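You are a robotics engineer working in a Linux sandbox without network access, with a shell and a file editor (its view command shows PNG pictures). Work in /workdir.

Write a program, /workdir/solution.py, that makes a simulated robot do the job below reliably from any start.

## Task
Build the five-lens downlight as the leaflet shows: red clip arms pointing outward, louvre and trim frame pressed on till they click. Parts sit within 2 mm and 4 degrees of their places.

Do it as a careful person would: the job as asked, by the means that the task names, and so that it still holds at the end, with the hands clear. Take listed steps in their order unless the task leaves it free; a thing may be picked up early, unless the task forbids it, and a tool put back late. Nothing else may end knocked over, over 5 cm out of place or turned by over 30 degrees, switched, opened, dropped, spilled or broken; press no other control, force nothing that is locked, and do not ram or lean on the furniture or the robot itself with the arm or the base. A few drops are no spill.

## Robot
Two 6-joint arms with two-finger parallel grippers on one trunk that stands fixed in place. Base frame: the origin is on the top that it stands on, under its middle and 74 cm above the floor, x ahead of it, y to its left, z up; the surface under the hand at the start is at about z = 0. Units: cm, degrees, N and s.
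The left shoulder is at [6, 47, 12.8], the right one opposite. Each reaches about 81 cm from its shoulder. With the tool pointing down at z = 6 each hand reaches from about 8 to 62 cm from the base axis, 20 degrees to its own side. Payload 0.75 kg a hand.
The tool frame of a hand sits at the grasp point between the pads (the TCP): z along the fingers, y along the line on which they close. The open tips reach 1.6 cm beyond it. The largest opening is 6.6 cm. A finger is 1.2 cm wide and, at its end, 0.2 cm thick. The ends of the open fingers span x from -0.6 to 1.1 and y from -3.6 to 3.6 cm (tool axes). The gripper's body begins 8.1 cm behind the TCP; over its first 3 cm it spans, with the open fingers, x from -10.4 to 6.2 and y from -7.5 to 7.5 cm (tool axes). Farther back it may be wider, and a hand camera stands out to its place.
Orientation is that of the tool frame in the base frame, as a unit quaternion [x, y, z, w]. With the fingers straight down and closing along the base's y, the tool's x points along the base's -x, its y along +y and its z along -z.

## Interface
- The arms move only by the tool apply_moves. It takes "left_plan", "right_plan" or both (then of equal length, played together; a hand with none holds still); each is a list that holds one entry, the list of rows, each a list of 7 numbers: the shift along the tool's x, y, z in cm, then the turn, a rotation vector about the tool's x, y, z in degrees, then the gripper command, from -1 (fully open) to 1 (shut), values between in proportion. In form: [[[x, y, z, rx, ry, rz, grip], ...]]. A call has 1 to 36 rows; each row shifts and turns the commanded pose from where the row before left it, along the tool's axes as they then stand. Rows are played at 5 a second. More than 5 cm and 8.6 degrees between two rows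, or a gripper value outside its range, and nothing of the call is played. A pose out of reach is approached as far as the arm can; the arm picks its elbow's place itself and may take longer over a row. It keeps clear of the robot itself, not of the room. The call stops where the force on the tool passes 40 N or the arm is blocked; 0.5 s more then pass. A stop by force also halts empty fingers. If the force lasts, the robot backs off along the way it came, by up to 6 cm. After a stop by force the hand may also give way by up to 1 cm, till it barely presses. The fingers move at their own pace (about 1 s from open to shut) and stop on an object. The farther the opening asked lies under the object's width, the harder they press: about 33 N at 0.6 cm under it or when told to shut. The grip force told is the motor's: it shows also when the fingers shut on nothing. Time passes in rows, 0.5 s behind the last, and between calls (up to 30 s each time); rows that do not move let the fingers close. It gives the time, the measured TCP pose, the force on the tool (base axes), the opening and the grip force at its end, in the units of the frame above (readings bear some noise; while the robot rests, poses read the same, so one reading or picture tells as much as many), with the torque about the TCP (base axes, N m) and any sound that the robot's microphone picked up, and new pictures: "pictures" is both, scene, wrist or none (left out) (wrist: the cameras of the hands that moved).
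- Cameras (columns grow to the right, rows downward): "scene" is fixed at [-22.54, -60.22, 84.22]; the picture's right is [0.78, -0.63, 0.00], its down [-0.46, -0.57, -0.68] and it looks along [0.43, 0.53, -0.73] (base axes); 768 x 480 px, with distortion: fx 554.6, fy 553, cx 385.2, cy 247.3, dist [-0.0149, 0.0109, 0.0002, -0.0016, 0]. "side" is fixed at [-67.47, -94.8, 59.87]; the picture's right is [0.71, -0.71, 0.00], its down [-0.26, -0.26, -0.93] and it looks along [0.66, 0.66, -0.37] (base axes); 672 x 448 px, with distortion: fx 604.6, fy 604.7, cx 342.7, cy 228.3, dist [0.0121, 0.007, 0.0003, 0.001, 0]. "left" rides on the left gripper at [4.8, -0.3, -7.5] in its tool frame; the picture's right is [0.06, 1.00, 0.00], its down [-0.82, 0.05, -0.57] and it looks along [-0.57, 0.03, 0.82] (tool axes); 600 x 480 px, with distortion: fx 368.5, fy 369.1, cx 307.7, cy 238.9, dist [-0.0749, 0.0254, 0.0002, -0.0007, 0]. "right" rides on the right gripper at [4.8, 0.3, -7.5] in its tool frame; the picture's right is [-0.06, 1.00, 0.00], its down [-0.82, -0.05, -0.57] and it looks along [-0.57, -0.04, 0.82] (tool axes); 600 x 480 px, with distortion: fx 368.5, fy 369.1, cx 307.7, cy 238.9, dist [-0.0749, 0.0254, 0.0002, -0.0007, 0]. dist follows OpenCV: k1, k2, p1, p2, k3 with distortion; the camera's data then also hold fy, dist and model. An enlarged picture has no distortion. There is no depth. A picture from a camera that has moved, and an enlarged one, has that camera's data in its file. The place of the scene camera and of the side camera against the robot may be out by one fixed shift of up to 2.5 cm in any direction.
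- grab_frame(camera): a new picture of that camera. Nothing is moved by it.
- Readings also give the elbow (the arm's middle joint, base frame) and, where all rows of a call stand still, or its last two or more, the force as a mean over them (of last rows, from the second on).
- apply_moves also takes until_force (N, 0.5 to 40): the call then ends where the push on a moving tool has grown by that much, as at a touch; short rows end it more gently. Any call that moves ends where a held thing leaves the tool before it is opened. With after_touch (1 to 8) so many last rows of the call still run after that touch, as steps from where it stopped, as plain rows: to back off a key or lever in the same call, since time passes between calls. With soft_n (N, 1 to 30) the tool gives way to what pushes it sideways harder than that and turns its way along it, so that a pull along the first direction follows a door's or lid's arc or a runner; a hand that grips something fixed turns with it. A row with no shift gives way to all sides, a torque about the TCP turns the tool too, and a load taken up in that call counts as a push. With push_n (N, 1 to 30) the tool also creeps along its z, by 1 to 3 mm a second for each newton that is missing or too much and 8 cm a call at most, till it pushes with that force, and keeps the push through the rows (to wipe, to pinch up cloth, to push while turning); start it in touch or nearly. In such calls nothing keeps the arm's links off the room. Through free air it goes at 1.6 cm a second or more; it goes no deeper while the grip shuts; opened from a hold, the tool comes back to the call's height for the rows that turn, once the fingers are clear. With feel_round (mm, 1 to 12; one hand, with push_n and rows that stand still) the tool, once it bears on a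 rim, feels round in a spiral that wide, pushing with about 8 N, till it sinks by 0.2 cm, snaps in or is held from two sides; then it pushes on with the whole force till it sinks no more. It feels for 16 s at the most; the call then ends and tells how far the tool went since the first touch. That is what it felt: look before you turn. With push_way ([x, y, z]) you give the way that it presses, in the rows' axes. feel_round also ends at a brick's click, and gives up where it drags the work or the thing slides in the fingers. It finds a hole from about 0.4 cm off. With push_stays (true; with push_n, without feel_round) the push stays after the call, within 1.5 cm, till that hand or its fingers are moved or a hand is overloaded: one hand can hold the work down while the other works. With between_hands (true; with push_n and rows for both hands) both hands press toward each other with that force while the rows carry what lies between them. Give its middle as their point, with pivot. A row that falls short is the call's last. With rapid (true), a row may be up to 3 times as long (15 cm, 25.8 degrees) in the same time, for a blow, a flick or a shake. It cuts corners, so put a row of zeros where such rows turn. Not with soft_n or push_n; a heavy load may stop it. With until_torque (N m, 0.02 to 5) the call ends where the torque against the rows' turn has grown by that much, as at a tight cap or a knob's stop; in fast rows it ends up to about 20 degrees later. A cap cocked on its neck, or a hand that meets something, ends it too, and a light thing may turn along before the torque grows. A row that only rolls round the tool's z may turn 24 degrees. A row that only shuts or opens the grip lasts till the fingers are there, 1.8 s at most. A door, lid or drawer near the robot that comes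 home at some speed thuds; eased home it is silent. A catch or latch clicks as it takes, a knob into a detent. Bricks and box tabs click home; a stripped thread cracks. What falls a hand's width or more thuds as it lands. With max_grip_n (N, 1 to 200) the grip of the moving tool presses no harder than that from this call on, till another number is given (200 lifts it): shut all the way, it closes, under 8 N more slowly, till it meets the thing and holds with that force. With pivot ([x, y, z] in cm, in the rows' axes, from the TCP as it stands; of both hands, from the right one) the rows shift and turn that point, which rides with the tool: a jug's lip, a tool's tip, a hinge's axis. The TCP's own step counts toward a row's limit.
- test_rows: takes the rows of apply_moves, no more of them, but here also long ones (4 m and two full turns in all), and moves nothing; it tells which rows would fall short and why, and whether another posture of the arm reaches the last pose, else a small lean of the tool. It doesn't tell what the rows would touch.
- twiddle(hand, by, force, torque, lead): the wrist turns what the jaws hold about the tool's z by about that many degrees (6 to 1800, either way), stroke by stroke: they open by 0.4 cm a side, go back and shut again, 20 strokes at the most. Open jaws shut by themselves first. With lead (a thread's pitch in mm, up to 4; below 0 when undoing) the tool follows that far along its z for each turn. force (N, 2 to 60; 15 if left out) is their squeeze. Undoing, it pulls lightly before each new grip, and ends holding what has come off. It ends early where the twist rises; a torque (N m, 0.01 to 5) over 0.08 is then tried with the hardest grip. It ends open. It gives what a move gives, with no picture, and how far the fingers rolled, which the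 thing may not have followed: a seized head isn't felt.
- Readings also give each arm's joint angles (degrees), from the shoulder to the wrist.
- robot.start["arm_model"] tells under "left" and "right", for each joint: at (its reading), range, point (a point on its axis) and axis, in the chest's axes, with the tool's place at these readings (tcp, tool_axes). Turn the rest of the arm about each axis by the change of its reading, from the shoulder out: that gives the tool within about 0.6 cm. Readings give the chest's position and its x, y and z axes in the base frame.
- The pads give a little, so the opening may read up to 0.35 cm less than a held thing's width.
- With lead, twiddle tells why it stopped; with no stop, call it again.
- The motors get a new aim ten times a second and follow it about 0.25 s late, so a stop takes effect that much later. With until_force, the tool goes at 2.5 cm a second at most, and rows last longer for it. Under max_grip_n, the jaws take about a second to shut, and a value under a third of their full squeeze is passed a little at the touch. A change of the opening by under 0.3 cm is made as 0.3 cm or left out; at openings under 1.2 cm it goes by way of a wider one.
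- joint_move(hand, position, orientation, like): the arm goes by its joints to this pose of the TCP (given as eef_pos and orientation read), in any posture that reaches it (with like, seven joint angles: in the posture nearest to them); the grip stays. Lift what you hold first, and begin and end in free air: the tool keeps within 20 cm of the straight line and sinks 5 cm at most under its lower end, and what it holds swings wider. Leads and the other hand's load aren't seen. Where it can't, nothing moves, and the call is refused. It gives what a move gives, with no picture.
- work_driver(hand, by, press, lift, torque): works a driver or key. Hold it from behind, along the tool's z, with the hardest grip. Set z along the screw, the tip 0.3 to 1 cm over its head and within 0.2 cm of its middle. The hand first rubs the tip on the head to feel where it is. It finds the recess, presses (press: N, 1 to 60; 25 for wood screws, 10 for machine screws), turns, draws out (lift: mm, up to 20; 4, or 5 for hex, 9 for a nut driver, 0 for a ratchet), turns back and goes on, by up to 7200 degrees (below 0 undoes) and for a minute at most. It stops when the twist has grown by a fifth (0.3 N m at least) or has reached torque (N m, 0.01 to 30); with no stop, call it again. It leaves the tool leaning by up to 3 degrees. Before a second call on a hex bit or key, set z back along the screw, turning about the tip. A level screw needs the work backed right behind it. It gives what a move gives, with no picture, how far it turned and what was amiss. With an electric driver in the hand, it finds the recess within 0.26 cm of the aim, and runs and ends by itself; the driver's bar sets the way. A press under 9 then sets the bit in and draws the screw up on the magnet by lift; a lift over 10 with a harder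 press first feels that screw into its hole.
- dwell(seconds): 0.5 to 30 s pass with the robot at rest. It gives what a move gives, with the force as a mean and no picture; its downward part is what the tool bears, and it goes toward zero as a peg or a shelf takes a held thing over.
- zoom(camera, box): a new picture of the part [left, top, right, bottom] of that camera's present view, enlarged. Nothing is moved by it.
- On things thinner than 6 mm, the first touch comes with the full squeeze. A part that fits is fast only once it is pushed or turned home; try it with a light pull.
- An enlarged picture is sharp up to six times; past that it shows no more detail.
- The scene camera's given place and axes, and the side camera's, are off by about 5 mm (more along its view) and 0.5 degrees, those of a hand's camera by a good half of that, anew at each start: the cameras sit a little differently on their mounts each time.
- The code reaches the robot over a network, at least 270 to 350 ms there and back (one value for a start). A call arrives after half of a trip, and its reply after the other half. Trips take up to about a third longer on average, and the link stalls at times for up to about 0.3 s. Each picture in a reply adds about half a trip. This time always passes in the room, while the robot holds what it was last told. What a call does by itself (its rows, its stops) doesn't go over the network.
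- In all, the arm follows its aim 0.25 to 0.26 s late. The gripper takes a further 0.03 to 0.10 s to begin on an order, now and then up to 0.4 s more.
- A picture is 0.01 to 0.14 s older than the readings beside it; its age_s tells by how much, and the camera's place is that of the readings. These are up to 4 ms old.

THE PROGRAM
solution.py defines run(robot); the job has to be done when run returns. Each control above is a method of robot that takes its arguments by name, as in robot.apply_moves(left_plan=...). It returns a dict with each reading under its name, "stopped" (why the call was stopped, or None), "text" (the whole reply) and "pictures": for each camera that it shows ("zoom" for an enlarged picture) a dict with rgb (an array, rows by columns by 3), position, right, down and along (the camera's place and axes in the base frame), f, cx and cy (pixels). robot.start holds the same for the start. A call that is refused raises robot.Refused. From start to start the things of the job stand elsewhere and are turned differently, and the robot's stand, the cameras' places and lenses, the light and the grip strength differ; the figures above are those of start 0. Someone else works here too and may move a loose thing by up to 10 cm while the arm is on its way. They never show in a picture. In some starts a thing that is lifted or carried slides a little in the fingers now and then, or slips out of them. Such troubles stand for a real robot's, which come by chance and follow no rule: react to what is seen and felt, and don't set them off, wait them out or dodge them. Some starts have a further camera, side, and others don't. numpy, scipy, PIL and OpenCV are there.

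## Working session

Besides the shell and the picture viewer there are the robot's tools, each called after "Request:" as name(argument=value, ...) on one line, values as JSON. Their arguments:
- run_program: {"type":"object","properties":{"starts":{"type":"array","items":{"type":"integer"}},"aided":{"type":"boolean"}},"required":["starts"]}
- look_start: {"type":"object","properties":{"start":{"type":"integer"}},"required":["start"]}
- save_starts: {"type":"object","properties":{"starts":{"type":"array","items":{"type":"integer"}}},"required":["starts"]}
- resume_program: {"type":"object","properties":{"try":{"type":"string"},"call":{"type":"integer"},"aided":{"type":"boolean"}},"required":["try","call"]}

Start 0 reads:
time_s: 0.0
left_eef_pos: [36.9, 36.0, 24.56]
left_orientation: [0.0, 1.0, 0.003, -0.01]
left_wrist_force: [-0.2, 0.3, 0.0]
left_torque: [-0.01, -0.07, 0.04]
left_finger_gap: 6.61
left_grasp_force: 0.0
left_joint angles: [19.6, -5.1, 0.0, 92.6, 0.0, 93.8, 19.6]
left_elbow: [9.09, 45.9, 43.19]
right_eef_pos: [39.45, -47.0, 20.2]
right_orientation: [-0.001, 1.0, -0.001, -0.01]
right_wrist_force: [0.4, 0.5, -0.2]
right_torque: [0.03, 0.02, 0.0]
right_finger_gap: 6.61
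right_grasp_force: 0.1
right_joint angles: [0.1, -3.7, 0.0, 99.4, -0.1, 85.5, 0.0]
right_elbow: [10.0, -46.99, 43.11]
chest position: [0.0, -0.02, 12.8]
chest axes: [[1.0, 0.0, 0.0], [0.0, 1.0, 0.0], [0.0, 0.0, 1.0]]
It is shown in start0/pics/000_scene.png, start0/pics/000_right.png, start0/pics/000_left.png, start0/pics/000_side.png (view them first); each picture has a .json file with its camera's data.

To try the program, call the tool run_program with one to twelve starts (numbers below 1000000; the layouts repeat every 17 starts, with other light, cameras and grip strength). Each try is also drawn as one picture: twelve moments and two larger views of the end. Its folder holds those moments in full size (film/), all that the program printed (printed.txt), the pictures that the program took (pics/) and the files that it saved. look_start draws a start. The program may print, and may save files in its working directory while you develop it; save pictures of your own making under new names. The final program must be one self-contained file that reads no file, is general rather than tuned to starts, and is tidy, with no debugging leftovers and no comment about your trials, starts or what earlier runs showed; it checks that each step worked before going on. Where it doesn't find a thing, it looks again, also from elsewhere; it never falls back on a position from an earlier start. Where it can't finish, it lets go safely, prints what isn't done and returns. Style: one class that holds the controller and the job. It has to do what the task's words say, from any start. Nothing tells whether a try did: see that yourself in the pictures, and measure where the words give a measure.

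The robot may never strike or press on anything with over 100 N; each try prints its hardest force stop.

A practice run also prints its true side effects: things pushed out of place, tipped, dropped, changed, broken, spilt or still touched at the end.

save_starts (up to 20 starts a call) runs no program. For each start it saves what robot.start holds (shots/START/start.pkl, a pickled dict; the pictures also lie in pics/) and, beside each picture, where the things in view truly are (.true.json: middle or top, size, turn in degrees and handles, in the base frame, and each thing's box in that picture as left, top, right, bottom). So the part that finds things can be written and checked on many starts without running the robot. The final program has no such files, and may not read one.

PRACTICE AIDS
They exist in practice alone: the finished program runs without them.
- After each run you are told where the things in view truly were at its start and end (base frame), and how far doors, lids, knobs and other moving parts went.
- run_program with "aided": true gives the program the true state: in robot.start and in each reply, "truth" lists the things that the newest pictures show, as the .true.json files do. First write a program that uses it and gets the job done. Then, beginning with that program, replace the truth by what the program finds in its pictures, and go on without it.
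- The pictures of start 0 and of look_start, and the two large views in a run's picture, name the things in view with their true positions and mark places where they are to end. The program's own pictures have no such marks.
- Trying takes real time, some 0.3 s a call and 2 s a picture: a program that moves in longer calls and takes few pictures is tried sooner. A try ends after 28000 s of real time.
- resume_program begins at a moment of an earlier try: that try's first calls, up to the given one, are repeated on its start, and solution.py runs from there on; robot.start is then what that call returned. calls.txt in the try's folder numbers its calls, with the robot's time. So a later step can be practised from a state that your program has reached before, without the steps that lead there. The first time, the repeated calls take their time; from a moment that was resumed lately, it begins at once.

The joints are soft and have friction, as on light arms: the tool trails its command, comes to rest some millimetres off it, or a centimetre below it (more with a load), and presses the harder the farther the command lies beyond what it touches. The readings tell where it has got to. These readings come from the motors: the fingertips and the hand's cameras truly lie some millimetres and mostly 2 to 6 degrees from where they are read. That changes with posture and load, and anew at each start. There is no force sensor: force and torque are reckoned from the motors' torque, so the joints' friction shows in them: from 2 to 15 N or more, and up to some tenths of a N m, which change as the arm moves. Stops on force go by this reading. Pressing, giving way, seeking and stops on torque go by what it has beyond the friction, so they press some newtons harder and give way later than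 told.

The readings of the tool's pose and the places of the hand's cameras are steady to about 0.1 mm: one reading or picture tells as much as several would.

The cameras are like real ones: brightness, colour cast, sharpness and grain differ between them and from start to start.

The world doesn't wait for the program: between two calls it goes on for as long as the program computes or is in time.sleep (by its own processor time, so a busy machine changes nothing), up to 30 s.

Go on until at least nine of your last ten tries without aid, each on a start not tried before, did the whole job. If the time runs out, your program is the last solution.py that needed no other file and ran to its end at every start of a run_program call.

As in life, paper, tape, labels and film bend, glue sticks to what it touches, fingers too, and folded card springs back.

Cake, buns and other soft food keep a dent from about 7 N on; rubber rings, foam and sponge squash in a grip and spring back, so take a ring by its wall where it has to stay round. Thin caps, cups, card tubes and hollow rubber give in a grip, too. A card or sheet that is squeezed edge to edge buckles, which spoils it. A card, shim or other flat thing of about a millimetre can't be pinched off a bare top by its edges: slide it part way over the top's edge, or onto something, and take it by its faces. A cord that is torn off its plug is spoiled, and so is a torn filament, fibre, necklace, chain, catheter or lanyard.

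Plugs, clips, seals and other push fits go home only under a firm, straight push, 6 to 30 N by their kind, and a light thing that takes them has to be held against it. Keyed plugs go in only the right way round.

```bash
cd /workdir; ls -laR . | head -50; nproc; free -g; python3 -V; python3 -c "import numpy, scipy, cv2; print(numpy.__version__, scipy.__version__, cv2.__version__)"
```

```text
.:
total 16
drwxr-xr-x  4 agent agent 4096 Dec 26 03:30 .
drwxr-xr-x 22 root  root  4096 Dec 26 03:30 ..
drwxr-xr-x  2 agent agent 4096 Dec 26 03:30 pics
drwxr-xr-x  3 agent agent 4096 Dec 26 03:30 start0

./pics:
total 8
drwxr-xr-x 2 agent agent 4096 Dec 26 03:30 .
drwxr-xr-x 4 agent agent 4096 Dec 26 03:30 ..

./start0:
total 12
drwxr-xr-x 3 agent agent 4096 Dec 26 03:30 .
drwxr-xr-x 4 agent agent 4096 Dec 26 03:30 ..
drwxr-xr-x 2 agent agent 4096 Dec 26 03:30 pics

./start0/pics:
total 1548
drwxr-xr-x 2 agent agent   4096 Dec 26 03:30 .
drwxr-xr-x 3 agent agent   4096 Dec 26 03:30 ..
-rw-r--r-- 1 agent agent    274 Jan  1  1970 000_left.json
-rw-r--r-- 1 agent agent 361875 Jan  1  1970 000_left.png
-rw-r--r-- 1 agent agent    276 Jan  1  1970 000_right.json
-rw-r--r-- 1 agent agent 251844 Jan  1  1970 000_right.png
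-rw-r--r-- 1 agent agent    276 Jan  1  1970 000_scene.json
-rw-r--r-- 1 agent agent 472994 Jan  1  1970 000_scene.png
-rw-r--r-- 1 agent agent    270 Jan  1  1970 000_side.json
-rw-r--r-- 1 agent agent 462913 Jan  1  1970 000_side.png
2
               total        used        free      shared  buff/cache   available
Mem:               3           0           3           0           0           3
Swap:              0           0           0
Python 3.13.15
2.3.5 1.16.1 4.12.0
```

View /workdir/start0/pics/000_scene.png

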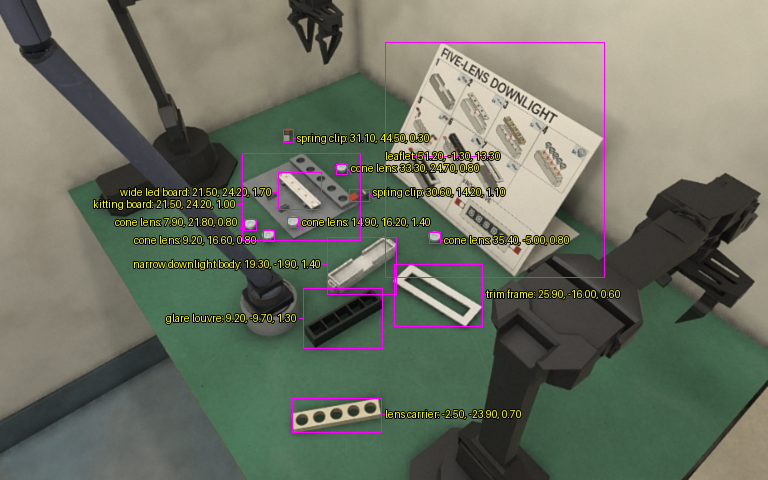

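View /workdir/start0/pics/000_right.png

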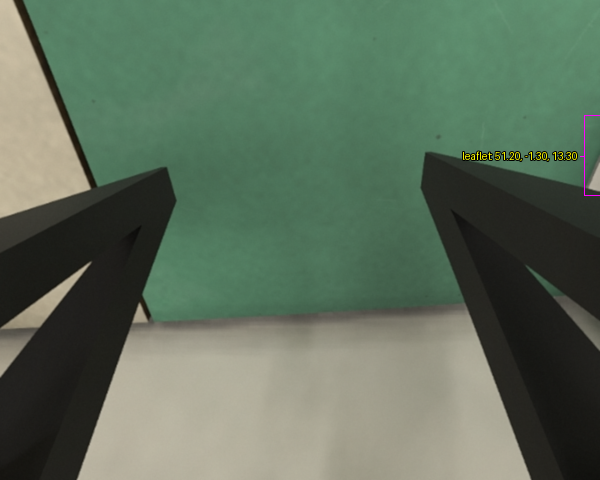

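View /workdir/start0/pics/000_left.png

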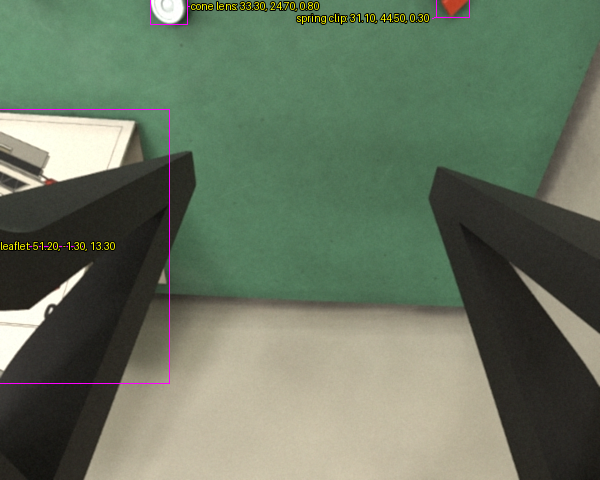

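View /workdir/start0/pics/000_side.png

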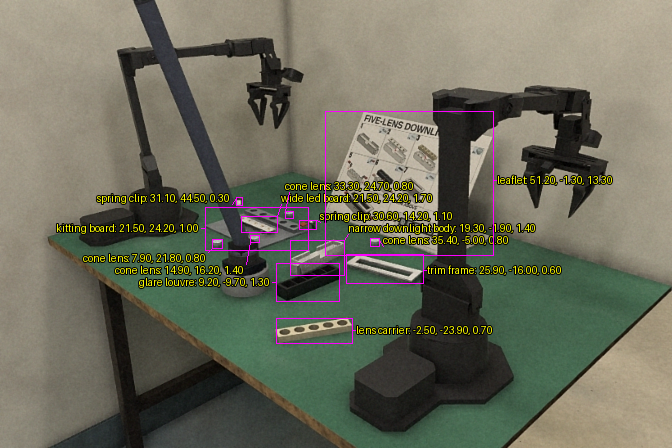

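Request:
save_starts(starts=[0,1,2,3,4,5,6,7,8,9,10,11,12,13,14,15,16])

```text
shots/0: start.pkl, pics/000_scene.true.json, pics/000_right.true.json, pics/000_left.true.json, pics/000_side.true.json
shots/1: start.pkl, pics/000_scene.true.json, pics/000_right.true.json, pics/000_left.true.json, pics/000_side.true.json
shots/2: start.pkl, pics/000_scene.true.json, pics/000_right.true.json, pics/000_left.true.json, pics/000_side.true.json
shots/3: start.pkl, pics/000_scene.true.json, pics/000_right.true.json, pics/000_left.true.json, pics/000_side.true.json
shots/4: start.pkl, pics/000_scene.true.json, pics/000_right.true.json, pics/000_left.true.json, pics/000_side.true.json
shots/5: start.pkl, pics/000_scene.true.json, pics/000_right.true.json, pics/000_left.true.json, pics/000_side.true.json
shots/6: start.pkl, pics/000_scene.true.json, pics/000_right.true.json, pics/000_left.true.json, pics/000_side.true.json
shots/7: start.pkl, pics/000_scene.true.json, pics/000_right.true.json, pics/000_left.true.json, pics/000_side.true.json
shots/8: start.pkl, pics/000_scene.true.json, pics/000_right.true.json, pics/000_left.true.json, pics/000_side.true.json
shots/9: start.pkl, pics/000_scene.true.json, pics/000_right.true.json, pics/000_left.true.json, pics/000_side.true.json
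shots/10: start.pkl, pics/000_scene.true.json, pics/000_right.true.json, pics/000_left.true.json, pics/000_side.true.json
shots/11: start.pkl, pics/000_scene.true.json, pics/000_right.true.json, pics/000_left.true.json, pics/000_side.true.json
shots/12: start.pkl, pics/000_scene.true.json, pics/000_right.true.json, pics/000_left.true.json, pics/000_side.true.json
shots/13: start.pkl, pics/000_scene.true.json, pics/000_right.true.json, pics/000_left.true.json, pics/000_side.true.json
shots/14: start.pkl, pics/000_scene.true.json, pics/000_right.true.json, pics/000_left.true.json, pics/000_side.true.json
shots/15: start.pkl, pics/000_scene.true.json, pics/000_right.true.json, pics/000_left.true.json, pics/000_side.true.json
shots/16: start.pkl, pics/000_scene.true.json, pics/000_right.true.json, pics/000_left.true.json, pics/000_side.true.json
```

```bash
cd /workdir; cat start0/pics/*.json; ls -R shots | head -40; pip list 2>/dev/null
```

```text
{"position": [32.26, 35.68, 32.15], "right": [-0.0592, 0.9982, 0.0102], "down": [0.8281, 0.0434, 0.5588], "along": [0.5574, 0.0415, -0.8292], "f": 368.5, "cx": 307.7, "cy": 238.9, "fy": 369.1, "dist": [-0.0749, 0.0254, 0.0002, -0.0007, 0], "model": "radial", "age_s": 0.089}{"position": [34.72, -46.68, 27.89], "right": [0.058, 0.9983, -0.0024], "down": [0.8283, -0.0467, 0.5583], "along": [0.5572, -0.0344, -0.8297], "f": 368.5, "cx": 307.7, "cy": 238.9, "fy": 369.1, "dist": [-0.0749, 0.0254, 0.0002, -0.0007, 0], "model": "radial", "age_s": 0.108}{"position": [-22.54, -60.22, 84.22], "right": [0.7788, -0.6272, 0.0], "down": [-0.4592, -0.5703, -0.6811], "along": [0.4272, 0.5305, -0.7322], "f": 554.6, "cx": 385.2, "cy": 247.3, "fy": 553.0, "dist": [-0.0149, 0.0109, 0.0002, -0.0016, 0], "model": "radial", "age_s": 0.105}{"position":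 [-67.47, -94.8, 59.87], "right": [0.706, -0.7082, 0.0], "down": [-0.2624, -0.2616, -0.9288], "along": [0.6578, 0.6558, -0.3705], "f": 604.6, "cx": 342.7, "cy": 228.3, "fy": 604.7, "dist": [0.0121, 0.007, 0.0003, 0.001, 0], "model": "radial", "age_s": 0.094}shots:
0
1
10
11
12
13
14
15
16
2
3
4
5
6
7
8
9

shots/0:
pics
start.pkl

shots/0/pics:
000_left.json
000_left.png
000_left.true.json
000_right.json
000_right.png
000_right.true.json
000_scene.json
000_scene.png
000_scene.true.json
000_side.json
000_side.png
000_side.true.json

shots/1:
pics
start.pkl
```

View /workdir/shots/0/pics/000_scene.png

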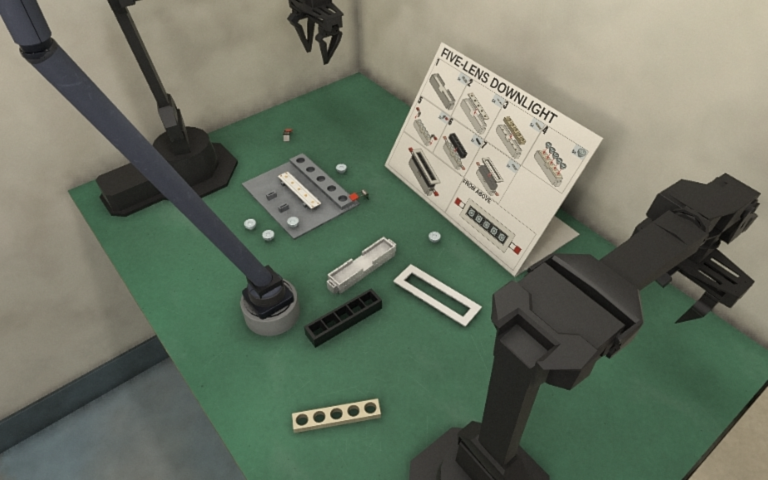

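```bash
cd /workdir; mkdir -p v dev; cat > solution.py <<'E'
import numpy as np
from PIL import Image
def run(robot):
    boxes={'leaf':[380,35,610,280],'leaf1':[400,50,520,150],'leaf2':[480,90,600,200],'leaf3':[385,100,505,210],'leaf4':[440,170,560,280],
           'kit':[238,145,372,245],'body':[320,230,410,300],'louvre':[298,280,390,352],'trim':[388,258,488,332],'carrier':[285,385,385,440],'clip':[270,120,310,150],'clip2':[340,180,380,210]}
    for k,b in boxes.items():
        r=robot.zoom(camera='scene',box=b)
        p=r['pictures']['zoom']
        print(k,{a:(v if a!='rgb' else v.shape) for a,v in p.items()})
        Image.fromarray(p['rgb']).save('z_%s.png'%k)
    print(r['text'])
    print(dir(robot))
E
python3 - <<'E'
from PIL import Image
import json
for g in range(3):
    W=Image.new('RGB',(768*2,480*3))
    for i in range(6):
        s=g*6+i
        if s>16: break
        W.paste(Image.open(f'shots/{s}/pics/000_scene.png'),((i%2)*768,(i//2)*480))
    W.save(f'v/m{g}.png')
for s in range(17):
    t=json.load(open(f'shots/{s}/pics/000_scene.true.json'))['things']
    print(s)
    for x in t: print('   ',x['name'],x['centre'],x['size'],x['yaw'],x['tilt'],x['foot_top_z'])
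E
```

```text
0
    narrow downlight body [19.3, -1.9, 1.4] [16.2, 3.4, 2.8] -176.0 0 [0.0, 2.8]
    wide led board [21.5, 24.2, 1.7] [13.6, 2.6, 0.3] -90.0 0 [1.5, 1.8]
    lens carrier [-2.5, -23.9, 0.7] [13.7, 2.7, 1.3] 152.0 0 [0.0, 1.3]
    cone lens [33.3, 24.7, 0.8] [2.4, 2.4, 1.6] -153.0 0 [0.0, 1.6]
    cone lens [7.9, 21.8, 0.8] [2.4, 2.4, 1.6] -21.0 0 [0.0, 1.6]
    cone lens [14.9, 16.2, 1.4] [2.4, 2.4, 1.6] 179.0 0 [0.6, 2.2]
    cone lens [9.2, 16.6, 0.8] [2.4, 2.4, 1.6] -97.0 0 [0.0, 1.6]
    cone lens [35.4, -5.0, 0.8] [2.4, 2.4, 1.6] -3.0 0 [0.0, 1.6]
    spring clip [31.1, 44.5, 0.3] [4.0, 1.7, 2.7] 49.0 31 [-1.9, 2.5]
    spring clip [30.6, 14.2, 1.1] [4.0, 1.7, 2.7] 173.0 8 [-0.5, 2.7]
    glare louvre [9.2, -9.7, 1.3] [14.4, 3.4, 2.6] -2.0 0 [0.0, 2.6]
    trim frame [25.9, -16.0, 0.6] [16.3, 5.4, 1.2] -78.0 0 [0.0, 1.2]
    kitting board [21.5, 24.2, 1.0] [22.0, 17.0, 1.9] -90.0 0 [0.0, 1.9]
    leaflet [51.2, -1.3, 13.3] [42.0, 19.3, 26.5] -92.0 0 [0.0, 26.5]
1
    narrow downlight body [38.1, -5.3, 1.4] [16.2, 3.4, 2.8] 128.0 0 [0.0, 2.8]
    wide led board [32.4, 21.2, 1.7] [13.6, 2.6, 0.3] -88.0 0 [1.5, 1.8]
    lens carrier [18.8, -1.6, 0.7] [13.7, 2.7, 1.3] -71.0 0 [0.0, 1.3]
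    cone lens [21.3, 19.3, 0.8] [2.4, 2.4, 1.6] -7.0 0 [0.0, 1.6]
    cone lens [27.2, 38.5, 0.8] [2.4, 2.4, 1.6] -123.0 0 [0.0, 1.6]
    cone lens [45.6, 34.4, 0.8] [2.4, 2.4, 1.6] 12.0 0 [0.0, 1.6]
    cone lens [24.8, 25.8, 1.4] [2.4, 2.4, 1.6] -139.0 0 [0.6, 2.2]
    cone lens [28.2, 0.1, 0.8] [2.4, 2.4, 1.6] 175.0 0 [0.0, 1.6]
    spring clip [16.8, 19.9, 0.3] [4.0, 1.7, 2.7] 99.0 31 [-1.9, 2.5]
    spring clip [41.8, 12.8, 1.1] [4.0, 1.7, 2.7] -175.0 8 [-0.5, 2.7]
    glare louvre [34.1, -24.4, 1.3] [14.4, 3.4, 2.6] 179.0 0 [0.0, 2.6]
    trim frame [35.0, -43.1, 0.6] [16.3, 5.4, 1.2] 70.0 0 [0.0, 1.2]
    kitting board [32.4, 21.2, 1.0] [22.0, 17.0, 1.9] -88.0 0 [0.0, 1.9]
    leaflet [60.5, -5.2, 13.3] [42.0, 19.3, 26.5] -90.0 0 [0.0, 26.5]
2
    narrow downlight body [15.1, 2.0, 1.4] [16.2, 3.4, 2.8] -94.0 0 [0.0, 2.8]
    wide led board [16.5, 24.2, 1.7] [13.6, 2.6, 0.3] -90.0 0 [1.5, 1.8]
    lens carrier [18.3, -16.0, 0.7] [13.7, 2.7, 1.3] 61.0 0 [0.0, 1.3]
    cone lens [18.1, 36.0, 0.9] [2.4, 2.4, 1.6] -165.0 58 [-0.9, 2.7]
    cone lens [29.3, 19.0, 0.8] [2.4, 2.4, 1.6] 142.0 0 [0.0, 1.6]
    cone lens [35.6, 30.4, 0.8] [2.4, 2.4, 1.6] 46.0 0 [0.0, 1.6]
    cone lens [7.5, 0.8, 0.8] [2.4, 2.4, 1.6] 128.0 0 [0.0, 1.6]
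    cone lens [-9.4, 3.7, 0.8] [2.4, 2.4, 1.6] 120.0 0 [0.0, 1.6]
    spring clip [21.7, -4.7, 0.3] [4.0, 1.7, 2.7] 12.0 31 [-1.9, 2.5]
    spring clip [31.1, 1.1, 0.3] [4.0, 1.7, 2.7] -15.0 31 [-1.9, 2.5]
    glare louvre [-9.7, -12.5, 1.3] [14.4, 3.4, 2.6] -121.0 0 [0.0, 2.6]
    trim frame [34.6, -28.9, 0.6] [16.3, 5.4, 1.2] 27.0 0 [0.0, 1.2]
    kitting board [16.5, 24.2, 1.0] [22.0, 17.0, 1.9] -90.0 0 [0.0, 1.9]
3
    narrow downlight body [18.1, 2.6, 1.4] [16.2, 3.4, 2.8] -91.0 0 [0.0, 2.8]
    wide led board [32.0, 25.4, 1.7] [13.6, 2.6, 0.3] -88.0 0 [1.5, 1.8]
    lens carrier [33.8, -6.6, 0.7] [13.7, 2.7, 1.3] -38.0 0 [0.0, 1.3]
    cone lens [23.7, 33.4, 1.4] [2.4, 2.4, 1.6] -40.0 0 [0.6, 2.2]
    cone lens [41.7, 15.3, 1.0] [2.4, 2.4, 1.6] -11.0 63 [-0.6, 2.5]
    cone lens [16.8, 25.8, 0.8] [2.4, 2.4, 1.6] 16.0 0 [0.0, 1.6]
    cone lens [23.2, 0.7, 0.8] [2.4, 2.4, 1.6] -36.0 0 [0.0, 1.6]
    cone lens [44.2, 4.0, 0.8] [2.4, 2.4, 1.6] -170.0 0 [0.0, 1.6]
    spring clip [7.9, 12.0, 0.3] [4.0, 1.7, 2.7] 7.0 31 [-1.9, 2.5]
    spring clip [46.1, 14.1, 0.3] [4.0, 1.7, 2.7] 140.0 31 [-1.9, 2.5]
    glare louvre [24.0, -31.5, 1.3] [14.4, 3.4, 2.6] -88.0 0 [0.0, 2.6]
    trim frame [40.7, -27.3, 0.6] [16.3, 5.4, 1.2] 93.0 0 [0.0, 1.2]
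    kitting board [32.0, 25.4, 1.0] [22.0, 17.0, 1.9] -88.0 0 [0.0, 1.9]
4
    narrow downlight body [17.0, -4.3, 1.4] [16.2, 3.4, 2.8] -173.0 0 [0.0, 2.8]
    wide led board [26.5, 24.2, 1.7] [13.6, 2.6, 0.3] -90.0 0 [1.5, 1.8]
    lens carrier [35.9, -5.8, 0.7] [13.7, 2.7, 1.3] 176.0 0 [0.0, 1.3]
    cone lens [20.7, 40.4, 0.8] [2.4, 2.4, 1.6] 122.0 0 [0.0, 1.6]
    cone lens [41.4, 17.1, 0.8] [2.4, 2.4, 1.6] 102.0 0 [0.0, 1.6]
    cone lens [31.3, 3.7, 0.8] [2.4, 2.4, 1.6] -165.0 0 [0.0, 1.6]
    cone lens [45.2, 33.5, 0.8] [2.4, 2.4, 1.6] 57.0 0 [0.0, 1.6]
    cone lens [10.4, 31.8, 0.8] [2.4, 2.4, 1.6] -32.0 0 [0.0, 1.6]
    spring clip [41.2, 27.9, 0.3] [4.0, 1.7, 2.7] -135.0 31 [-1.9, 2.5]
    spring clip [22.2, 10.7, 0.3] [4.0, 1.7, 2.7] 29.0 31 [-1.9, 2.5]
    glare louvre [3.1, -22.8, 1.3] [14.4, 3.4, 2.6] 103.0 0 [0.0, 2.6]
    trim frame [34.2, -31.7, 0.6] [16.3, 5.4, 1.2] -23.0 0 [0.0, 1.2]
    kitting board [26.5, 24.2, 1.0] [22.0, 17.0, 1.9] -90.0 0 [0.0, 1.9]
5
    narrow downlight body [36.3, 4.6, 1.4] [16.2, 3.4, 2.8] 92.0 0 [0.0, 2.8]
    wide led board [26.5, 29.2, 1.7] [13.6, 2.6, 0.3] -90.0 0 [1.5, 1.8]
    lens carrier [20.8, 6.6, 0.7] [13.7, 2.7, 1.3] -39.0 0 [0.0, 1.3]
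    cone lens [17.3, 38.6, 0.9] [2.4, 2.4, 1.6] -76.0 60 [-0.9, 2.7]
    cone lens [39.3, 40.7, 0.8] [2.4, 2.4, 1.6] -8.0 0 [0.0, 1.6]
    cone lens [19.8, 44.6, 0.8] [2.4, 2.4, 1.6] 114.0 0 [0.0, 1.6]
    cone lens [1.7, 17.4, 0.8] [2.4, 2.4, 1.6] -9.0 0 [0.0, 1.6]
    cone lens [8.1, 10.8, 0.8] [2.4, 2.4, 1.6] 147.0 0 [0.0, 1.6]
    spring clip [42.3, 30.0, 0.3] [4.0, 1.7, 2.7] 99.0 31 [-1.9, 2.5]
    spring clip [9.6, 18.1, 0.3] [4.0, 1.7, 2.7] -49.0 31 [-1.9, 2.5]
    glare louvre [15.5, -21.0, 1.3] [14.4, 3.4, 2.6] -23.0 0 [0.0, 2.6]
    trim frame [36.7, -31.6, 0.6] [16.3, 5.4, 1.2] -75.0 0 [0.0, 1.2]
    kitting board [26.5, 29.2, 1.0] [22.0, 17.0, 1.9] -90.0 0 [0.0, 1.9]
    boxed downlight [30.5, -85.4, 2.1] [16.5, 5.5, 4.2] -87.0 0 [0.0, 4.2]
6
    narrow downlight body [34.6, -6.4, 1.4] [16.2, 3.4, 2.8] 89.0 0 [0.0, 2.8]
    wide led board [30.6, 25.5, 1.7] [13.6, 2.6, 0.3] -94.0 0 [1.5, 1.8]
    lens carrier [13.9, -18.5, 0.7] [13.7, 2.7, 1.3] 85.0 0 [0.0, 1.3]
    cone lens [44.8, 28.4, 0.8] [2.4, 2.4, 1.6] 53.0 0 [0.0, 1.6]
    cone lens [47.7, 8.6, 0.8] [2.4, 2.4, 1.6] -32.0 0 [0.0, 1.6]
    cone lens [25.4, 36.4, 1.4] [2.4, 2.4, 1.6] 156.0 0 [0.6, 2.2]
    cone lens [24.7, 3.2, 0.8] [2.4, 2.4, 1.6] 34.0 0 [0.0, 1.6]
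    cone lens [14.7, -1.6, 0.8] [2.4, 2.4, 1.6] 9.0 0 [0.0, 1.6]
    spring clip [2.7, 12.5, 0.3] [4.0, 1.7, 2.7] 163.0 31 [-1.9, 2.5]
    spring clip [44.3, 21.1, 0.3] [4.0, 1.7, 2.7] 83.0 31 [-1.9, 2.5]
    glare louvre [40.8, -12.1, 1.3] [14.4, 3.4, 2.6] 95.0 0 [0.0, 2.6]
    trim frame [38.5, -29.9, 0.6] [16.3, 5.4, 1.2] 13.0 0 [0.0, 1.2]
    kitting board [30.6, 25.5, 1.0] [22.0, 17.0, 1.9] -94.0 0 [0.0, 1.9]
    leaflet [61.3, -0.9, 13.3] [42.0, 19.3, 26.5] -91.0 0 [0.0, 26.5]
7
    narrow downlight body [30.4, 0.9, 1.4] [16.2, 3.4, 2.8] -119.0 0 [0.0, 2.8]
    wide led board [31.3, 21.9, 1.7] [13.6, 2.6, 0.3] -91.0 0 [1.5, 1.8]
    lens carrier [10.2, -7.4, 0.7] [13.7, 2.7, 1.3] 69.0 0 [0.0, 1.3]
    cone lens [45.0, 22.9, 0.8] [2.4, 2.4, 1.6] 170.0 0 [0.0, 1.6]
    cone lens [25.9, 28.8, 1.4] [2.4, 2.4, 1.6] 90.0 0 [0.6, 2.2]
    cone lens [16.1, 24.6, 0.8] [2.4, 2.4, 1.6] 43.0 0 [0.0, 1.6]
    cone lens [50.7, 27.6, 0.8] [2.4, 2.4, 1.6] 101.0 0 [0.0, 1.6]
    cone lens [29.2, 12.1, 1.4] [2.4, 2.4, 1.6] 0.0 0 [0.6, 2.2]
    spring clip [16.7, 7.6, 0.3] [4.0, 1.7, 2.7] 161.0 31 [-1.9, 2.5]
    spring clip [14.8, 29.0, 0.3] [4.0, 1.7, 2.7] -9.0 31 [-1.9, 2.5]
    glare louvre [34.1, -29.3, 1.3] [14.4, 3.4, 2.6] 70.0 0 [0.0, 2.6]
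    trim frame [42.5, -9.9, 0.6] [16.3, 5.4, 1.2] 72.0 0 [0.0, 1.2]
    kitting board [31.3, 21.9, 1.0] [22.0, 17.0, 1.9] -91.0 0 [0.0, 1.9]
    leaflet [59.9, 0.5, 13.3] [42.0, 19.3, 26.5] -91.0 0 [0.0, 26.5]
8
    narrow downlight body [22.7, 7.8, 1.4] [16.2, 3.4, 2.8] -170.0 0 [0.0, 2.8]
    wide led board [31.5, 24.2, 1.7] [13.6, 2.6, 0.3] -90.0 0 [1.5, 1.8]
    lens carrier [30.4, -15.5, 0.7] [13.7, 2.7, 1.3] 175.0 0 [0.0, 1.3]
    cone lens [19.0, 14.0, 0.8] [2.4, 2.4, 1.6] -5.0 0 [0.0, 1.6]
    cone lens [16.4, 29.6, 0.8] [2.4, 2.4, 1.6] -156.0 0 [0.0, 1.6]
    cone lens [25.4, 36.0, 0.9] [2.4, 2.4, 1.6] 75.0 56 [-0.7, 2.4]
    cone lens [27.1, 30.1, 1.4] [2.4, 2.4, 1.6] -52.0 0 [0.6, 2.2]
    cone lens [24.5, 14.4, 1.4] [2.4, 2.4, 1.6] -92.0 0 [0.6, 2.2]
    spring clip [49.0, 36.6, 0.3] [4.0, 1.7, 2.7] 153.0 31 [-1.9, 2.5]
    spring clip [45.2, 13.2, 0.3] [4.0, 1.7, 2.7] -70.0 31 [-1.9, 2.5]
    glare louvre [19.7, -5.6, 1.3] [14.4, 3.4, 2.6] 153.0 0 [0.0, 2.6]
    trim frame [41.2, -31.1, 0.6] [16.3, 5.4, 1.2] -82.0 0 [0.0, 1.2]
    kitting board [31.5, 24.2, 1.0] [22.0, 17.0, 1.9] -90.0 0 [0.0, 1.9]
9
    narrow downlight body [12.5, -20.2, 1.4] [16.2, 3.4, 2.8] 30.0 0 [0.0, 2.8]
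    wide led board [26.5, 24.2, 1.7] [13.6, 2.6, 0.3] -90.0 0 [1.5, 1.8]
    lens carrier [22.2, -34.9, 0.7] [13.7, 2.7, 1.3] -169.0 0 [0.0, 1.3]
    cone lens [23.0, 39.0, 0.8] [2.4, 2.4, 1.6] -12.0 0 [0.0, 1.6]
    cone lens [29.6, -3.0, 0.8] [2.4, 2.4, 1.6] -169.0 0 [0.0, 1.6]
    cone lens [30.2, 4.1, 0.8] [2.4, 2.4, 1.6] -143.0 0 [0.0, 1.6]
    cone lens [13.5, 2.2, 0.8] [2.4, 2.4, 1.6] 41.0 0 [0.0, 1.6]
    cone lens [19.8, -0.7, 0.8] [2.4, 2.4, 1.6] -142.0 0 [0.0, 1.6]
    spring clip [43.5, 37.1, 0.3] [4.0, 1.7, 2.7] 128.0 31 [-1.9, 2.5]
    spring clip [39.7, 19.4, 0.3] [4.0, 1.7, 2.7] -5.0 31 [-1.9, 2.5]
    glare louvre [35.7, -9.8, 1.3] [14.4, 3.4, 2.6] 161.0 0 [0.0, 2.6]
    trim frame [35.2, -23.3, 0.6] [16.3, 5.4, 1.2] -6.0 0 [0.0, 1.2]
    leaflet [56.4, 1.6, 13.3] [42.0, 19.3, 26.5] -88.0 0 [0.0, 26.5]
    kitting board [26.5, 24.2, 1.0] [22.0, 17.0, 1.9] -90.0 0 [0.0, 1.9]
10
    narrow downlight body [40.7, -27.0, 1.4] [16.2, 3.4, 2.8] -6.0 0 [0.0, 2.8]
    wide led board [29.0, 24.1, 1.7] [13.6, 2.6, 0.3] -91.0 0 [1.5, 1.8]
    lens carrier [16.5, -29.1, 0.7] [13.7, 2.7, 1.3] -140.0 0 [0.0, 1.3]
    cone lens [21.1, 29.8, 1.4] [2.4, 2.4, 1.6] -129.0 0 [0.6, 2.2]
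    cone lens [45.2, 27.2, 0.8] [2.4, 2.4, 1.6] 40.0 0 [0.0, 1.6]
    cone lens [30.1, -3.1, 0.8] [2.4, 2.4, 1.6] 103.0 0 [0.0, 1.6]
    cone lens [26.5, 5.3, 0.8] [2.4, 2.4, 1.6] -41.0 0 [0.0, 1.6]
    cone lens [21.6, 15.6, 1.4] [2.4, 2.4, 1.6] 37.0 0 [0.6, 2.2]
    spring clip [44.8, 1.0, 0.3] [4.0, 1.7, 2.7] 74.0 31 [-1.9, 2.5]
    spring clip [13.0, 23.6, 0.3] [4.0, 1.7, 2.7] 179.0 31 [-1.9, 2.5]
    glare louvre [14.1, -7.4, 1.3] [14.4, 3.4, 2.6] 152.0 0 [0.0, 2.6]
    trim frame [40.1, -11.9, 0.6] [16.3, 5.4, 1.2] 104.0 0 [0.0, 1.2]
    kitting board [29.0, 24.1, 1.0] [22.0, 17.0, 1.9] -91.0 0 [0.0, 1.9]
    leaflet [62.0, -6.0, 13.3] [42.0, 19.3, 26.5] -89.0 0 [0.0, 26.5]
11
    narrow downlight body [35.2, 7.4, 1.4] [16.2, 3.4, 2.8] 168.0 0 [0.0, 2.8]
    wide led board [31.5, 24.2, 1.7] [13.6, 2.6, 0.3] -90.0 0 [1.5, 1.8]
    lens carrier [10.1, -27.0, 0.7] [13.7, 2.7, 1.3] -152.0 0 [0.0, 1.3]
    cone lens [20.5, 13.7, 0.8] [2.4, 2.4, 1.6] -98.0 0 [0.0, 1.6]
    cone lens [39.4, 38.5, 0.8] [2.4, 2.4, 1.6] -83.0 0 [0.0, 1.6]
    cone lens [17.2, 1.5, 0.8] [2.4, 2.4, 1.6] -49.0 0 [0.0, 1.6]
    cone lens [18.7, 27.9, 0.8] [2.4, 2.4, 1.6] 95.0 0 [0.0, 1.6]
    cone lens [30.7, -7.4, 0.8] [2.4, 2.4, 1.6] -96.0 0 [0.0, 1.6]
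    spring clip [26.2, -0.8, 0.3] [4.0, 1.7, 2.7] -28.0 31 [-1.9, 2.5]
    spring clip [45.8, 26.2, 0.3] [4.0, 1.7, 2.7] -13.0 31 [-1.9, 2.5]
    glare louvre [27.3, -19.5, 1.3] [14.4, 3.4, 2.6] 154.0 0 [0.0, 2.6]
    trim frame [53.3, -37.9, 0.6] [16.3, 5.4, 1.2] 84.0 0 [0.0, 1.2]
    kitting board [31.5, 24.2, 1.0] [22.0, 17.0, 1.9] -90.0 0 [0.0, 1.9]
12
    narrow downlight body [21.7, -14.8, 1.4] [16.2, 3.4, 2.8] -29.0 0 [0.0, 2.8]
    wide led board [31.5, 24.2, 1.7] [13.6, 2.6, 0.3] -90.0 0 [1.5, 1.8]
    lens carrier [42.6, -5.3, 0.7] [13.7, 2.7, 1.3] 58.0 0 [0.0, 1.3]
    cone lens [14.1, 15.1, 0.8] [2.4, 2.4, 1.6] -155.0 0 [0.0, 1.6]
    cone lens [23.4, 22.9, 1.4] [2.4, 2.4, 1.6] 38.0 0 [0.6, 2.2]
    cone lens [32.3, 44.0, 0.8] [2.4, 2.4, 1.6] 155.0 0 [0.0, 1.6]
    cone lens [31.4, -5.8, 0.8] [2.4, 2.4, 1.6] 133.0 0 [0.0, 1.6]
    cone lens [16.5, 22.6, 0.8] [2.4, 2.4, 1.6] -105.0 0 [0.0, 1.6]
    spring clip [25.6, -3.1, 0.3] [4.0, 1.7, 2.7] 73.0 31 [-1.9, 2.5]
    spring clip [30.4, 4.7, 0.3] [4.0, 1.7, 2.7] -101.0 31 [-1.9, 2.5]
    glare louvre [36.1, -22.4, 1.3] [14.4, 3.4, 2.6] 91.0 0 [0.0, 2.6]
    trim frame [54.6, -31.5, 0.6] [16.3, 5.4, 1.2] 161.0 0 [0.0, 1.2]
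    kitting board [31.5, 24.2, 1.0] [22.0, 17.0, 1.9] -90.0 0 [0.0, 1.9]
    leaflet [60.1, -3.2, 13.3] [42.0, 19.3, 26.5] -92.0 0 [0.0, 26.5]
13
    narrow downlight body [27.2, -10.0, 1.4] [16.2, 3.4, 2.8] 91.0 0 [0.0, 2.8]
    wide led board [29.2, 21.3, 1.7] [13.6, 2.6, 0.3] -82.0 0 [1.5, 1.8]
    lens carrier [36.5, -27.8, 0.7] [13.7, 2.7, 1.3] 8.0 0 [0.0, 1.3]
    cone lens [46.8, 23.5, 0.8] [2.4, 2.4, 1.6] 58.0 0 [0.0, 1.6]
    cone lens [37.5, 5.2, 0.8] [2.4, 2.4, 1.6] -29.0 0 [0.0, 1.6]
    cone lens [23.2, 16.0, 1.4] [2.4, 2.4, 1.6] 170.0 0 [0.6, 2.2]
    cone lens [31.2, 33.5, 0.9] [2.4, 2.4, 1.6] -165.0 56 [-1.0, 2.7]
    cone lens [9.1, 2.5, 0.8] [2.4, 2.4, 1.6] 5.0 0 [0.0, 1.6]
    spring clip [29.7, 41.1, 0.3] [4.0, 1.7, 2.7] -50.0 31 [-1.9, 2.5]
    spring clip [45.7, 8.3, 0.3] [4.0, 1.7, 2.7] 115.0 31 [-1.9, 2.5]
    glare louvre [39.7, -9.0, 1.3] [14.4, 3.4, 2.6] 135.0 0 [0.0, 2.6]
    trim frame [31.5, -37.5, 0.6] [16.3, 5.4, 1.2] -168.0 0 [0.0, 1.2]
    kitting board [29.2, 21.3, 1.0] [22.0, 17.0, 1.9] -82.0 0 [0.0, 1.9]
    leaflet [60.5, -1.5, 13.3] [42.0, 19.3, 26.5] -87.0 0 [0.0, 26.5]
14
    narrow downlight body [26.3, -30.2, 1.4] [16.2, 3.4, 2.8] 77.0 0 [0.0, 2.8]
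    wide led board [27.2, 22.1, 1.7] [13.6, 2.6, 0.3] -91.0 0 [1.5, 1.8]
    lens carrier [2.0, -16.0, 0.7] [13.7, 2.7, 1.3] 18.0 0 [0.0, 1.3]
    cone lens [43.4, 27.2, 0.8] [2.4, 2.4, 1.6] -162.0 0 [0.0, 1.6]
    cone lens [40.0, 38.5, 0.8] [2.4, 2.4, 1.6] -162.0 0 [0.0, 1.6]
    cone lens [8.4, 18.5, 0.8] [2.4, 2.4, 1.6] -161.0 0 [0.0, 1.6]
    cone lens [18.4, 33.9, 0.9] [2.4, 2.4, 1.6] -63.0 56 [-0.7, 2.4]
    cone lens [24.8, 3.9, 0.8] [2.4, 2.4, 1.6] 73.0 0 [0.0, 1.6]
    spring clip [31.0, 5.6, 0.3] [4.0, 1.7, 2.7] -8.0 31 [-1.9, 2.5]
    spring clip [3.1, 17.3, 0.3] [4.0, 1.7, 2.7] -83.0 31 [-1.9, 2.5]
    glare louvre [21.8, -13.6, 1.3] [14.4, 3.4, 2.6] -28.0 0 [0.0, 2.6]
    trim frame [35.7, -30.0, 0.6] [16.3, 5.4, 1.2] -96.0 0 [0.0, 1.2]
    kitting board [27.2, 22.1, 1.0] [22.0, 17.0, 1.9] -91.0 0 [0.0, 1.9]
    leaflet [55.3, 0.9, 13.3] [42.0, 19.3, 26.5] -88.0 0 [0.0, 26.5]
15
    narrow downlight body [25.0, -3.9, 1.4] [16.2, 3.4, 2.8] 156.0 0 [0.0, 2.8]
    wide led board [26.5, 24.2, 1.7] [13.6, 2.6, 0.3] -90.0 0 [1.5, 1.8]
    lens carrier [9.9, -24.2, 0.7] [13.7, 2.7, 1.3] 12.0 0 [0.0, 1.3]
    cone lens [47.5, 21.0, 0.8] [2.4, 2.4, 1.6] -167.0 0 [0.0, 1.6]
    cone lens [10.3, 19.7, 0.8] [2.4, 2.4, 1.6] 42.0 0 [0.0, 1.6]
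    cone lens [24.1, 7.7, 0.8] [2.4, 2.4, 1.6] 159.0 0 [0.0, 1.6]
    cone lens [39.8, 31.9, 0.8] [2.4, 2.4, 1.6] -169.0 0 [0.0, 1.6]
    cone lens [39.1, -5.3, 0.8] [2.4, 2.4, 1.6] -90.0 0 [0.0, 1.6]
    spring clip [14.6, 11.5, 0.3] [4.0, 1.7, 2.7] -117.0 31 [-1.9, 2.5]
    spring clip [8.1, 24.6, 0.3] [4.0, 1.7, 2.7] 176.0 31 [-1.9, 2.5]
    glare louvre [7.9, -15.2, 1.3] [14.4, 3.4, 2.6] 171.0 0 [0.0, 2.6]
    trim frame [31.4, -23.1, 0.6] [16.3, 5.4, 1.2] 117.0 0 [0.0, 1.2]
    leaflet [54.5, -5.1, 13.3] [42.0, 19.3, 26.5] -85.0 0 [0.0, 26.5]
    kitting board [26.5, 24.2, 1.0] [22.0, 17.0, 1.9] -90.0 0 [0.0, 1.9]
16
    narrow downlight body [21.8, -4.6, 1.4] [16.2, 3.4, 2.8] -82.0 0 [0.0, 2.8]
    wide led board [21.8, 23.1, 1.7] [13.6, 2.6, 0.3] -86.0 0 [1.5, 1.8]
    lens carrier [9.7, -15.9, 0.7] [13.7, 2.7, 1.3] 173.0 0 [0.0, 1.3]
    cone lens [31.3, 3.1, 0.8] [2.4, 2.4, 1.6] -138.0 0 [0.0, 1.6]
    cone lens [28.2, -1.8, 0.8] [2.4, 2.4, 1.6] 23.0 0 [0.0, 1.6]
    cone lens [32.9, 42.5, 0.8] [2.4, 2.4, 1.6] -63.0 0 [0.0, 1.6]
    cone lens [14.2, 12.6, 1.4] [2.4, 2.4, 1.6] -126.0 0 [0.6, 2.2]
    cone lens [48.1, 26.3, 0.8] [2.4, 2.4, 1.6] -166.0 0 [0.0, 1.6]
    spring clip [13.6, -2.1, 0.3] [4.0, 1.7, 2.7] -40.0 31 [-1.9, 2.5]
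    spring clip [24.0, 40.7, 0.3] [4.0, 1.7, 2.7] 69.0 31 [-1.9, 2.5]
    glare louvre [37.2, -36.7, 1.3] [14.4, 3.4, 2.6] 96.0 0 [0.0, 2.6]
    trim frame [35.3, -13.5, 0.6] [16.3, 5.4, 1.2] 105.0 0 [0.0, 1.2]
    leaflet [55.6, -2.1, 13.3] [42.0, 19.3, 26.5] -89.0 0 [0.0, 26.5]
    kitting board [21.8, 23.1, 1.0] [22.0, 17.0, 1.9] -86.0 0 [0.0, 1.9]
```

Request:
run_program(starts=[0])

```text
start 0: the program ran to its end; ended at 10 s after 12 calls; force stops 0; side effects: none; picture: runs/002_start0/film.png
truly, at the start (base frame, cm): narrow downlight body middle [19.3, -1.9, 1.4], turned -176.0 degrees; wide led board middle [21.5, 24.2, 1.7], turned -90.0 degrees; lens carrier middle [-2.5, -23.9, 0.7], turned 152.0 degrees; cone lens middle [33.3, 24.7, 0.8], turned -153.0 degrees; cone lens middle [7.9, 21.8, 0.8], turned -21.0 degrees; cone lens middle [14.9, 16.2, 1.4], turned 179.0 degrees; cone lens middle [9.2, 16.6, 0.8], turned -97.0 degrees; cone lens middle [35.4, -5.0, 0.8], turned -3.0 degrees; spring clip middle [31.1, 44.5, 0.3], turned 49.0 degrees; spring clip middle [30.6, 14.2, 1.1], turned 173.0 degrees; glare louvre middle [9.2, -9.7, 1.3], turned -2.0 degrees; trim frame middle [25.9, -16.0, 0.6], turned -78.0 degrees; kitting board middle [21.5, 24.2, 1.0], turned -90.0 degrees; leaflet middle [51.2, -1.3, 13.3], turned -92.0 degrees
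truly, at the end (base frame, cm): narrow downlight body middle [19.3, -1.9, 1.4], turned -176.0 degrees; wide led board middle [21.5, 24.2, 1.7], turned -90.0 degrees; lens carrier middle [-2.5, -23.9, 0.7], turned 152.0 degrees; cone lens middle [33.3, 24.7, 0.8], turned -153.0 degrees; cone lens middle [7.9, 21.8, 0.8], turned -21.0 degrees; cone lens middle [14.9, 16.2, 1.4], turned 179.0 degrees; cone lens middle [9.2, 16.6, 0.8], turned -97.0 degrees; cone lens middle [35.4, -5.0, 0.8], turned -3.0 degrees; spring clip middle [31.1, 44.5, 0.3], turned 49.0 degrees; spring clip middle [30.6, 14.2, 1.1], turned 173.0 degrees; glare louvre middle [9.2, -9.7, 1.3], turned -2.0 degrees; trim frame middle [25.9, -16.0, 0.6], turned -78.0 degrees; kitting board middle [21.5, 24.2, 1.0], turned -90.0 degrees; leaflet middle [51.2, -1.3, 13.3], turned -92.0 degrees
-0.4592, -0.5703, -0.6811]), 'along': array([ 0.4272,  0.5305, -0.7322]), 'f': 2406.2, 'cx': -115.6, 'cy': 337.4, 'age_s': 0.082, 'rgb': (480, 768, 3)}
kit {'position': array([-22.54, -60.22,  84.22]), 'right': array([ 0.7788, -0.6272,  0.    ]), 'down': array([-0.4592, -0.5703, -0.6811]), 'along': array([ 0.4272,  0.5305, -0.7322]), 'f': 2651.9, 'cx': 767.4, 'cy': 491.1, 'age_s': 0.077, 'rgb': (480, 768, 3)}
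body {'position': array([-22.54, -60.22,  84.22]), 'right': array([ 0.7788, -0.6272,  0.    ]), 'down': array([-0.4592, -0.5703, -0.6811]), 'along': array([ 0.4272,  0.5305, -0.7322]), 'f': 3792.1, 'cx': 521.8, 'cy': 118.5, 'age_s': 0.088, 'rgb': (480, 768, 3)}
louvre {'position': array([-22.54, -60.22,  84.22]), 'right': array([ 0.7788, -0.6272,  0.    ]), 'down': array([-0.4592, -0.5703, -0.6811]), 'along': array([ 0.4272,  0.5305, -0.7322]), 'f': 3682.7, 'cx': 657.4, 'cy': -217.7, 'age_s': 0.102, 'rgb': (480, 768, 3)}
trim {'position': array([-22.54, -60.22,  84.22]), 'right': array([ 0.7788, -0.6272,  0.    ]), 'down': array([-0.4592, -0.5703, -0.6811]), 'along': array([ 0.4272,  0.5305, -0.7322]), 'f': 3583.5, 'cx': 42.1, 'cy': -69.6, 'age_s': 0.103, 'rgb': (480, 768, 3)}
carrier {'position': array([-22.54, -60.22,  84.22]), 'right': array([ 0.7788, -0.6272,  0.    ]), 'down': array([-0.4592, -0.5703, -0.6811]), 'along': array([ 0.4272,  0.5305, -0.7322]), 'f': 4253.7, 'cx': 768.5, 'cy': -1032.0, 'age_s': 0.081, 'rgb': (480, 768, 3)}
clip {'position': array([-22.54, -60.22,  84.22]), 'right': array([ 0.7788, -0.6272,  0.    ]), 'down': array([-0.4592, -0.5703, -0.6811]), 'along': array([ 0.4272,  0.5305, -0.7322]), 'f': 8514.5, 'cx': 1845.7, 'cy': 1970.5, 'age_s': 0.095, 'rgb': (480, 768, 3)}
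clip2 {'position': array([-22.54, -60.22,  84.22]), 'right': array([ 0.7788, -0.6272,  0.    ]), 'down': array([-0.4592, -0.5703, -0.6811]), 'along': array([ 0.4272,  0.5305, -0.7322]), 'f': 8514.5, 'cx': 770.5, 'cy': 1045.7, 'age_s': 0.099, 'rgb': (480, 768, 3)}
15.35 times; it has an f, cx and cy of its own
['Refused', '__class__', '__delattr__', '__dict__', '__dir__', '__doc__', '__eq__', '__firstlineno__', '__format__', '__ge__', '__getattr__', '__getattribute__', '__getstate__', '__gt__', '__hash__', '__init__', '__init_subclass__', '__le__', '__lt__', '__module__', '__ne__', '__new__', '__reduce__', '__reduce_ex__', '__repr__', '__setattr__', '__sizeof__', '__static_attributes__', '__str__', '__subclasshook__', '__weakref__', '_answer', '_n', 'start']
```

```bash
cd /workdir; ls -R runs; cat runs/002_start0/calls.txt; cat runs/002_start0/printed.txt | head -5
```

```text
runs:
002_start0

runs/002_start0:
calls.txt
film
film.png
pics
printed.txt
solution.py
z_body.png
z_carrier.png
z_clip.png
z_clip2.png
z_kit.png
z_leaf.png
z_leaf1.png
z_leaf2.png
z_leaf3.png
z_leaf4.png
z_louvre.png
z_trim.png

runs/002_start0/film:
00_0s.png
01_0s.png
02_0s.png
03_5s.png
04_5s.png
05_5s.png
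06_5s.png
07_5s.png
08_5s.png
09_10s.png
10_10s.png
11_10s.png

runs/002_start0/pics:
000_left.json
000_left.png
000_right.json
000_right.png
000_scene.json
000_scene.png
000_side.json
000_side.png
001_zoom.json
001_zoom.png
002_zoom.json
002_zoom.png
003_zoom.json
003_zoom.png
004_zoom.json
004_zoom.png
005_zoom.json
005_zoom.png
006_zoom.json
006_zoom.png
007_zoom.json
007_zoom.png
009_zoom.json
009_zoom.png
010_zoom.json
010_zoom.png
011_zoom.json
011_zoom.png
012_zoom.json
012_zoom.png
013_zoom.json
013_zoom.png
1 0.3 s zoom
2 1.1 s zoom
3 2.0 s zoom
4 2.8 s zoom
5 3.6 s zoom
6 4.3 s zoom
7 5.1 s zoom
8 6.0 s zoom
9 6.8 s zoom
10 7.5 s zoom
11 8.5 s zoom
12 9.5 s zoom
leaf {'position': array([-22.54, -60.22,  84.22]), 'right': array([ 0.7788, -0.6272,  0.    ]), 'down': array([-0.4592, -0.5703, -0.6811]), 'along': array([ 0.4272,  0.5305, -0.7322]), 'f': 1078.3, 'cx': 169.0, 'cy': 416.1, 'age_s': 0.081, 'rgb': (480, 768, 3)}
leaf1 {'position': array([-22.54, -60.22,  84.22]), 'right': array([ 0.7788, -0.6272,  0.    ]), 'down': array([-0.4592, -0.5703, -0.6811]), 'along': array([ 0.4272,  0.5305, -0.7322]), 'f': 2636.6, 'cx': 26.8, 'cy': 944.1, 'age_s': 0.085, 'rgb': (480, 768, 3)}
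leaf2 {'position': array([-22.54, -60.22,  84.22]), 'right': array([ 0.7788, -0.6272,  0.    ]), 'down': array([-0.4592, -0.5703, -0.6811]), 'along': array([ 0.4272,  0.5305, -0.7322]), 'f': 2398.9, 'cx': -288.5, 'cy': 685.4, 'age_s': 0.093, 'rgb': (480, 768, 3)}
leaf3 {'position': array([-22.54, -60.22,  84.22]), 'right': array([ 0.7788, -0.6272,  0.    ]), 'down': array([-0.4592, -0.5703, -0.6811]), 'along': array([ 0.4272,  0.5305, -0.7322]), 'f': 2406.2, 'cx': 123.5, 'cy': 642.3, 'age_s': 0.081, 'rgb': (480, 768, 3)}
leaf4 {'position': array([-22.54, -60.22,  84.22]), 'right': array([ 0.7788, -0.6272,  0.    ]), 'down': array([-0.4592, -0.5703, -0.6811]), 'along': array([ 0.4272,  0.5305, -0.7322]), 'f': 2406.2, 'cx': -115.6, 'cy': 337.4, 'age_s': 0.082, 'rgb': (480, 768, 3)}
```

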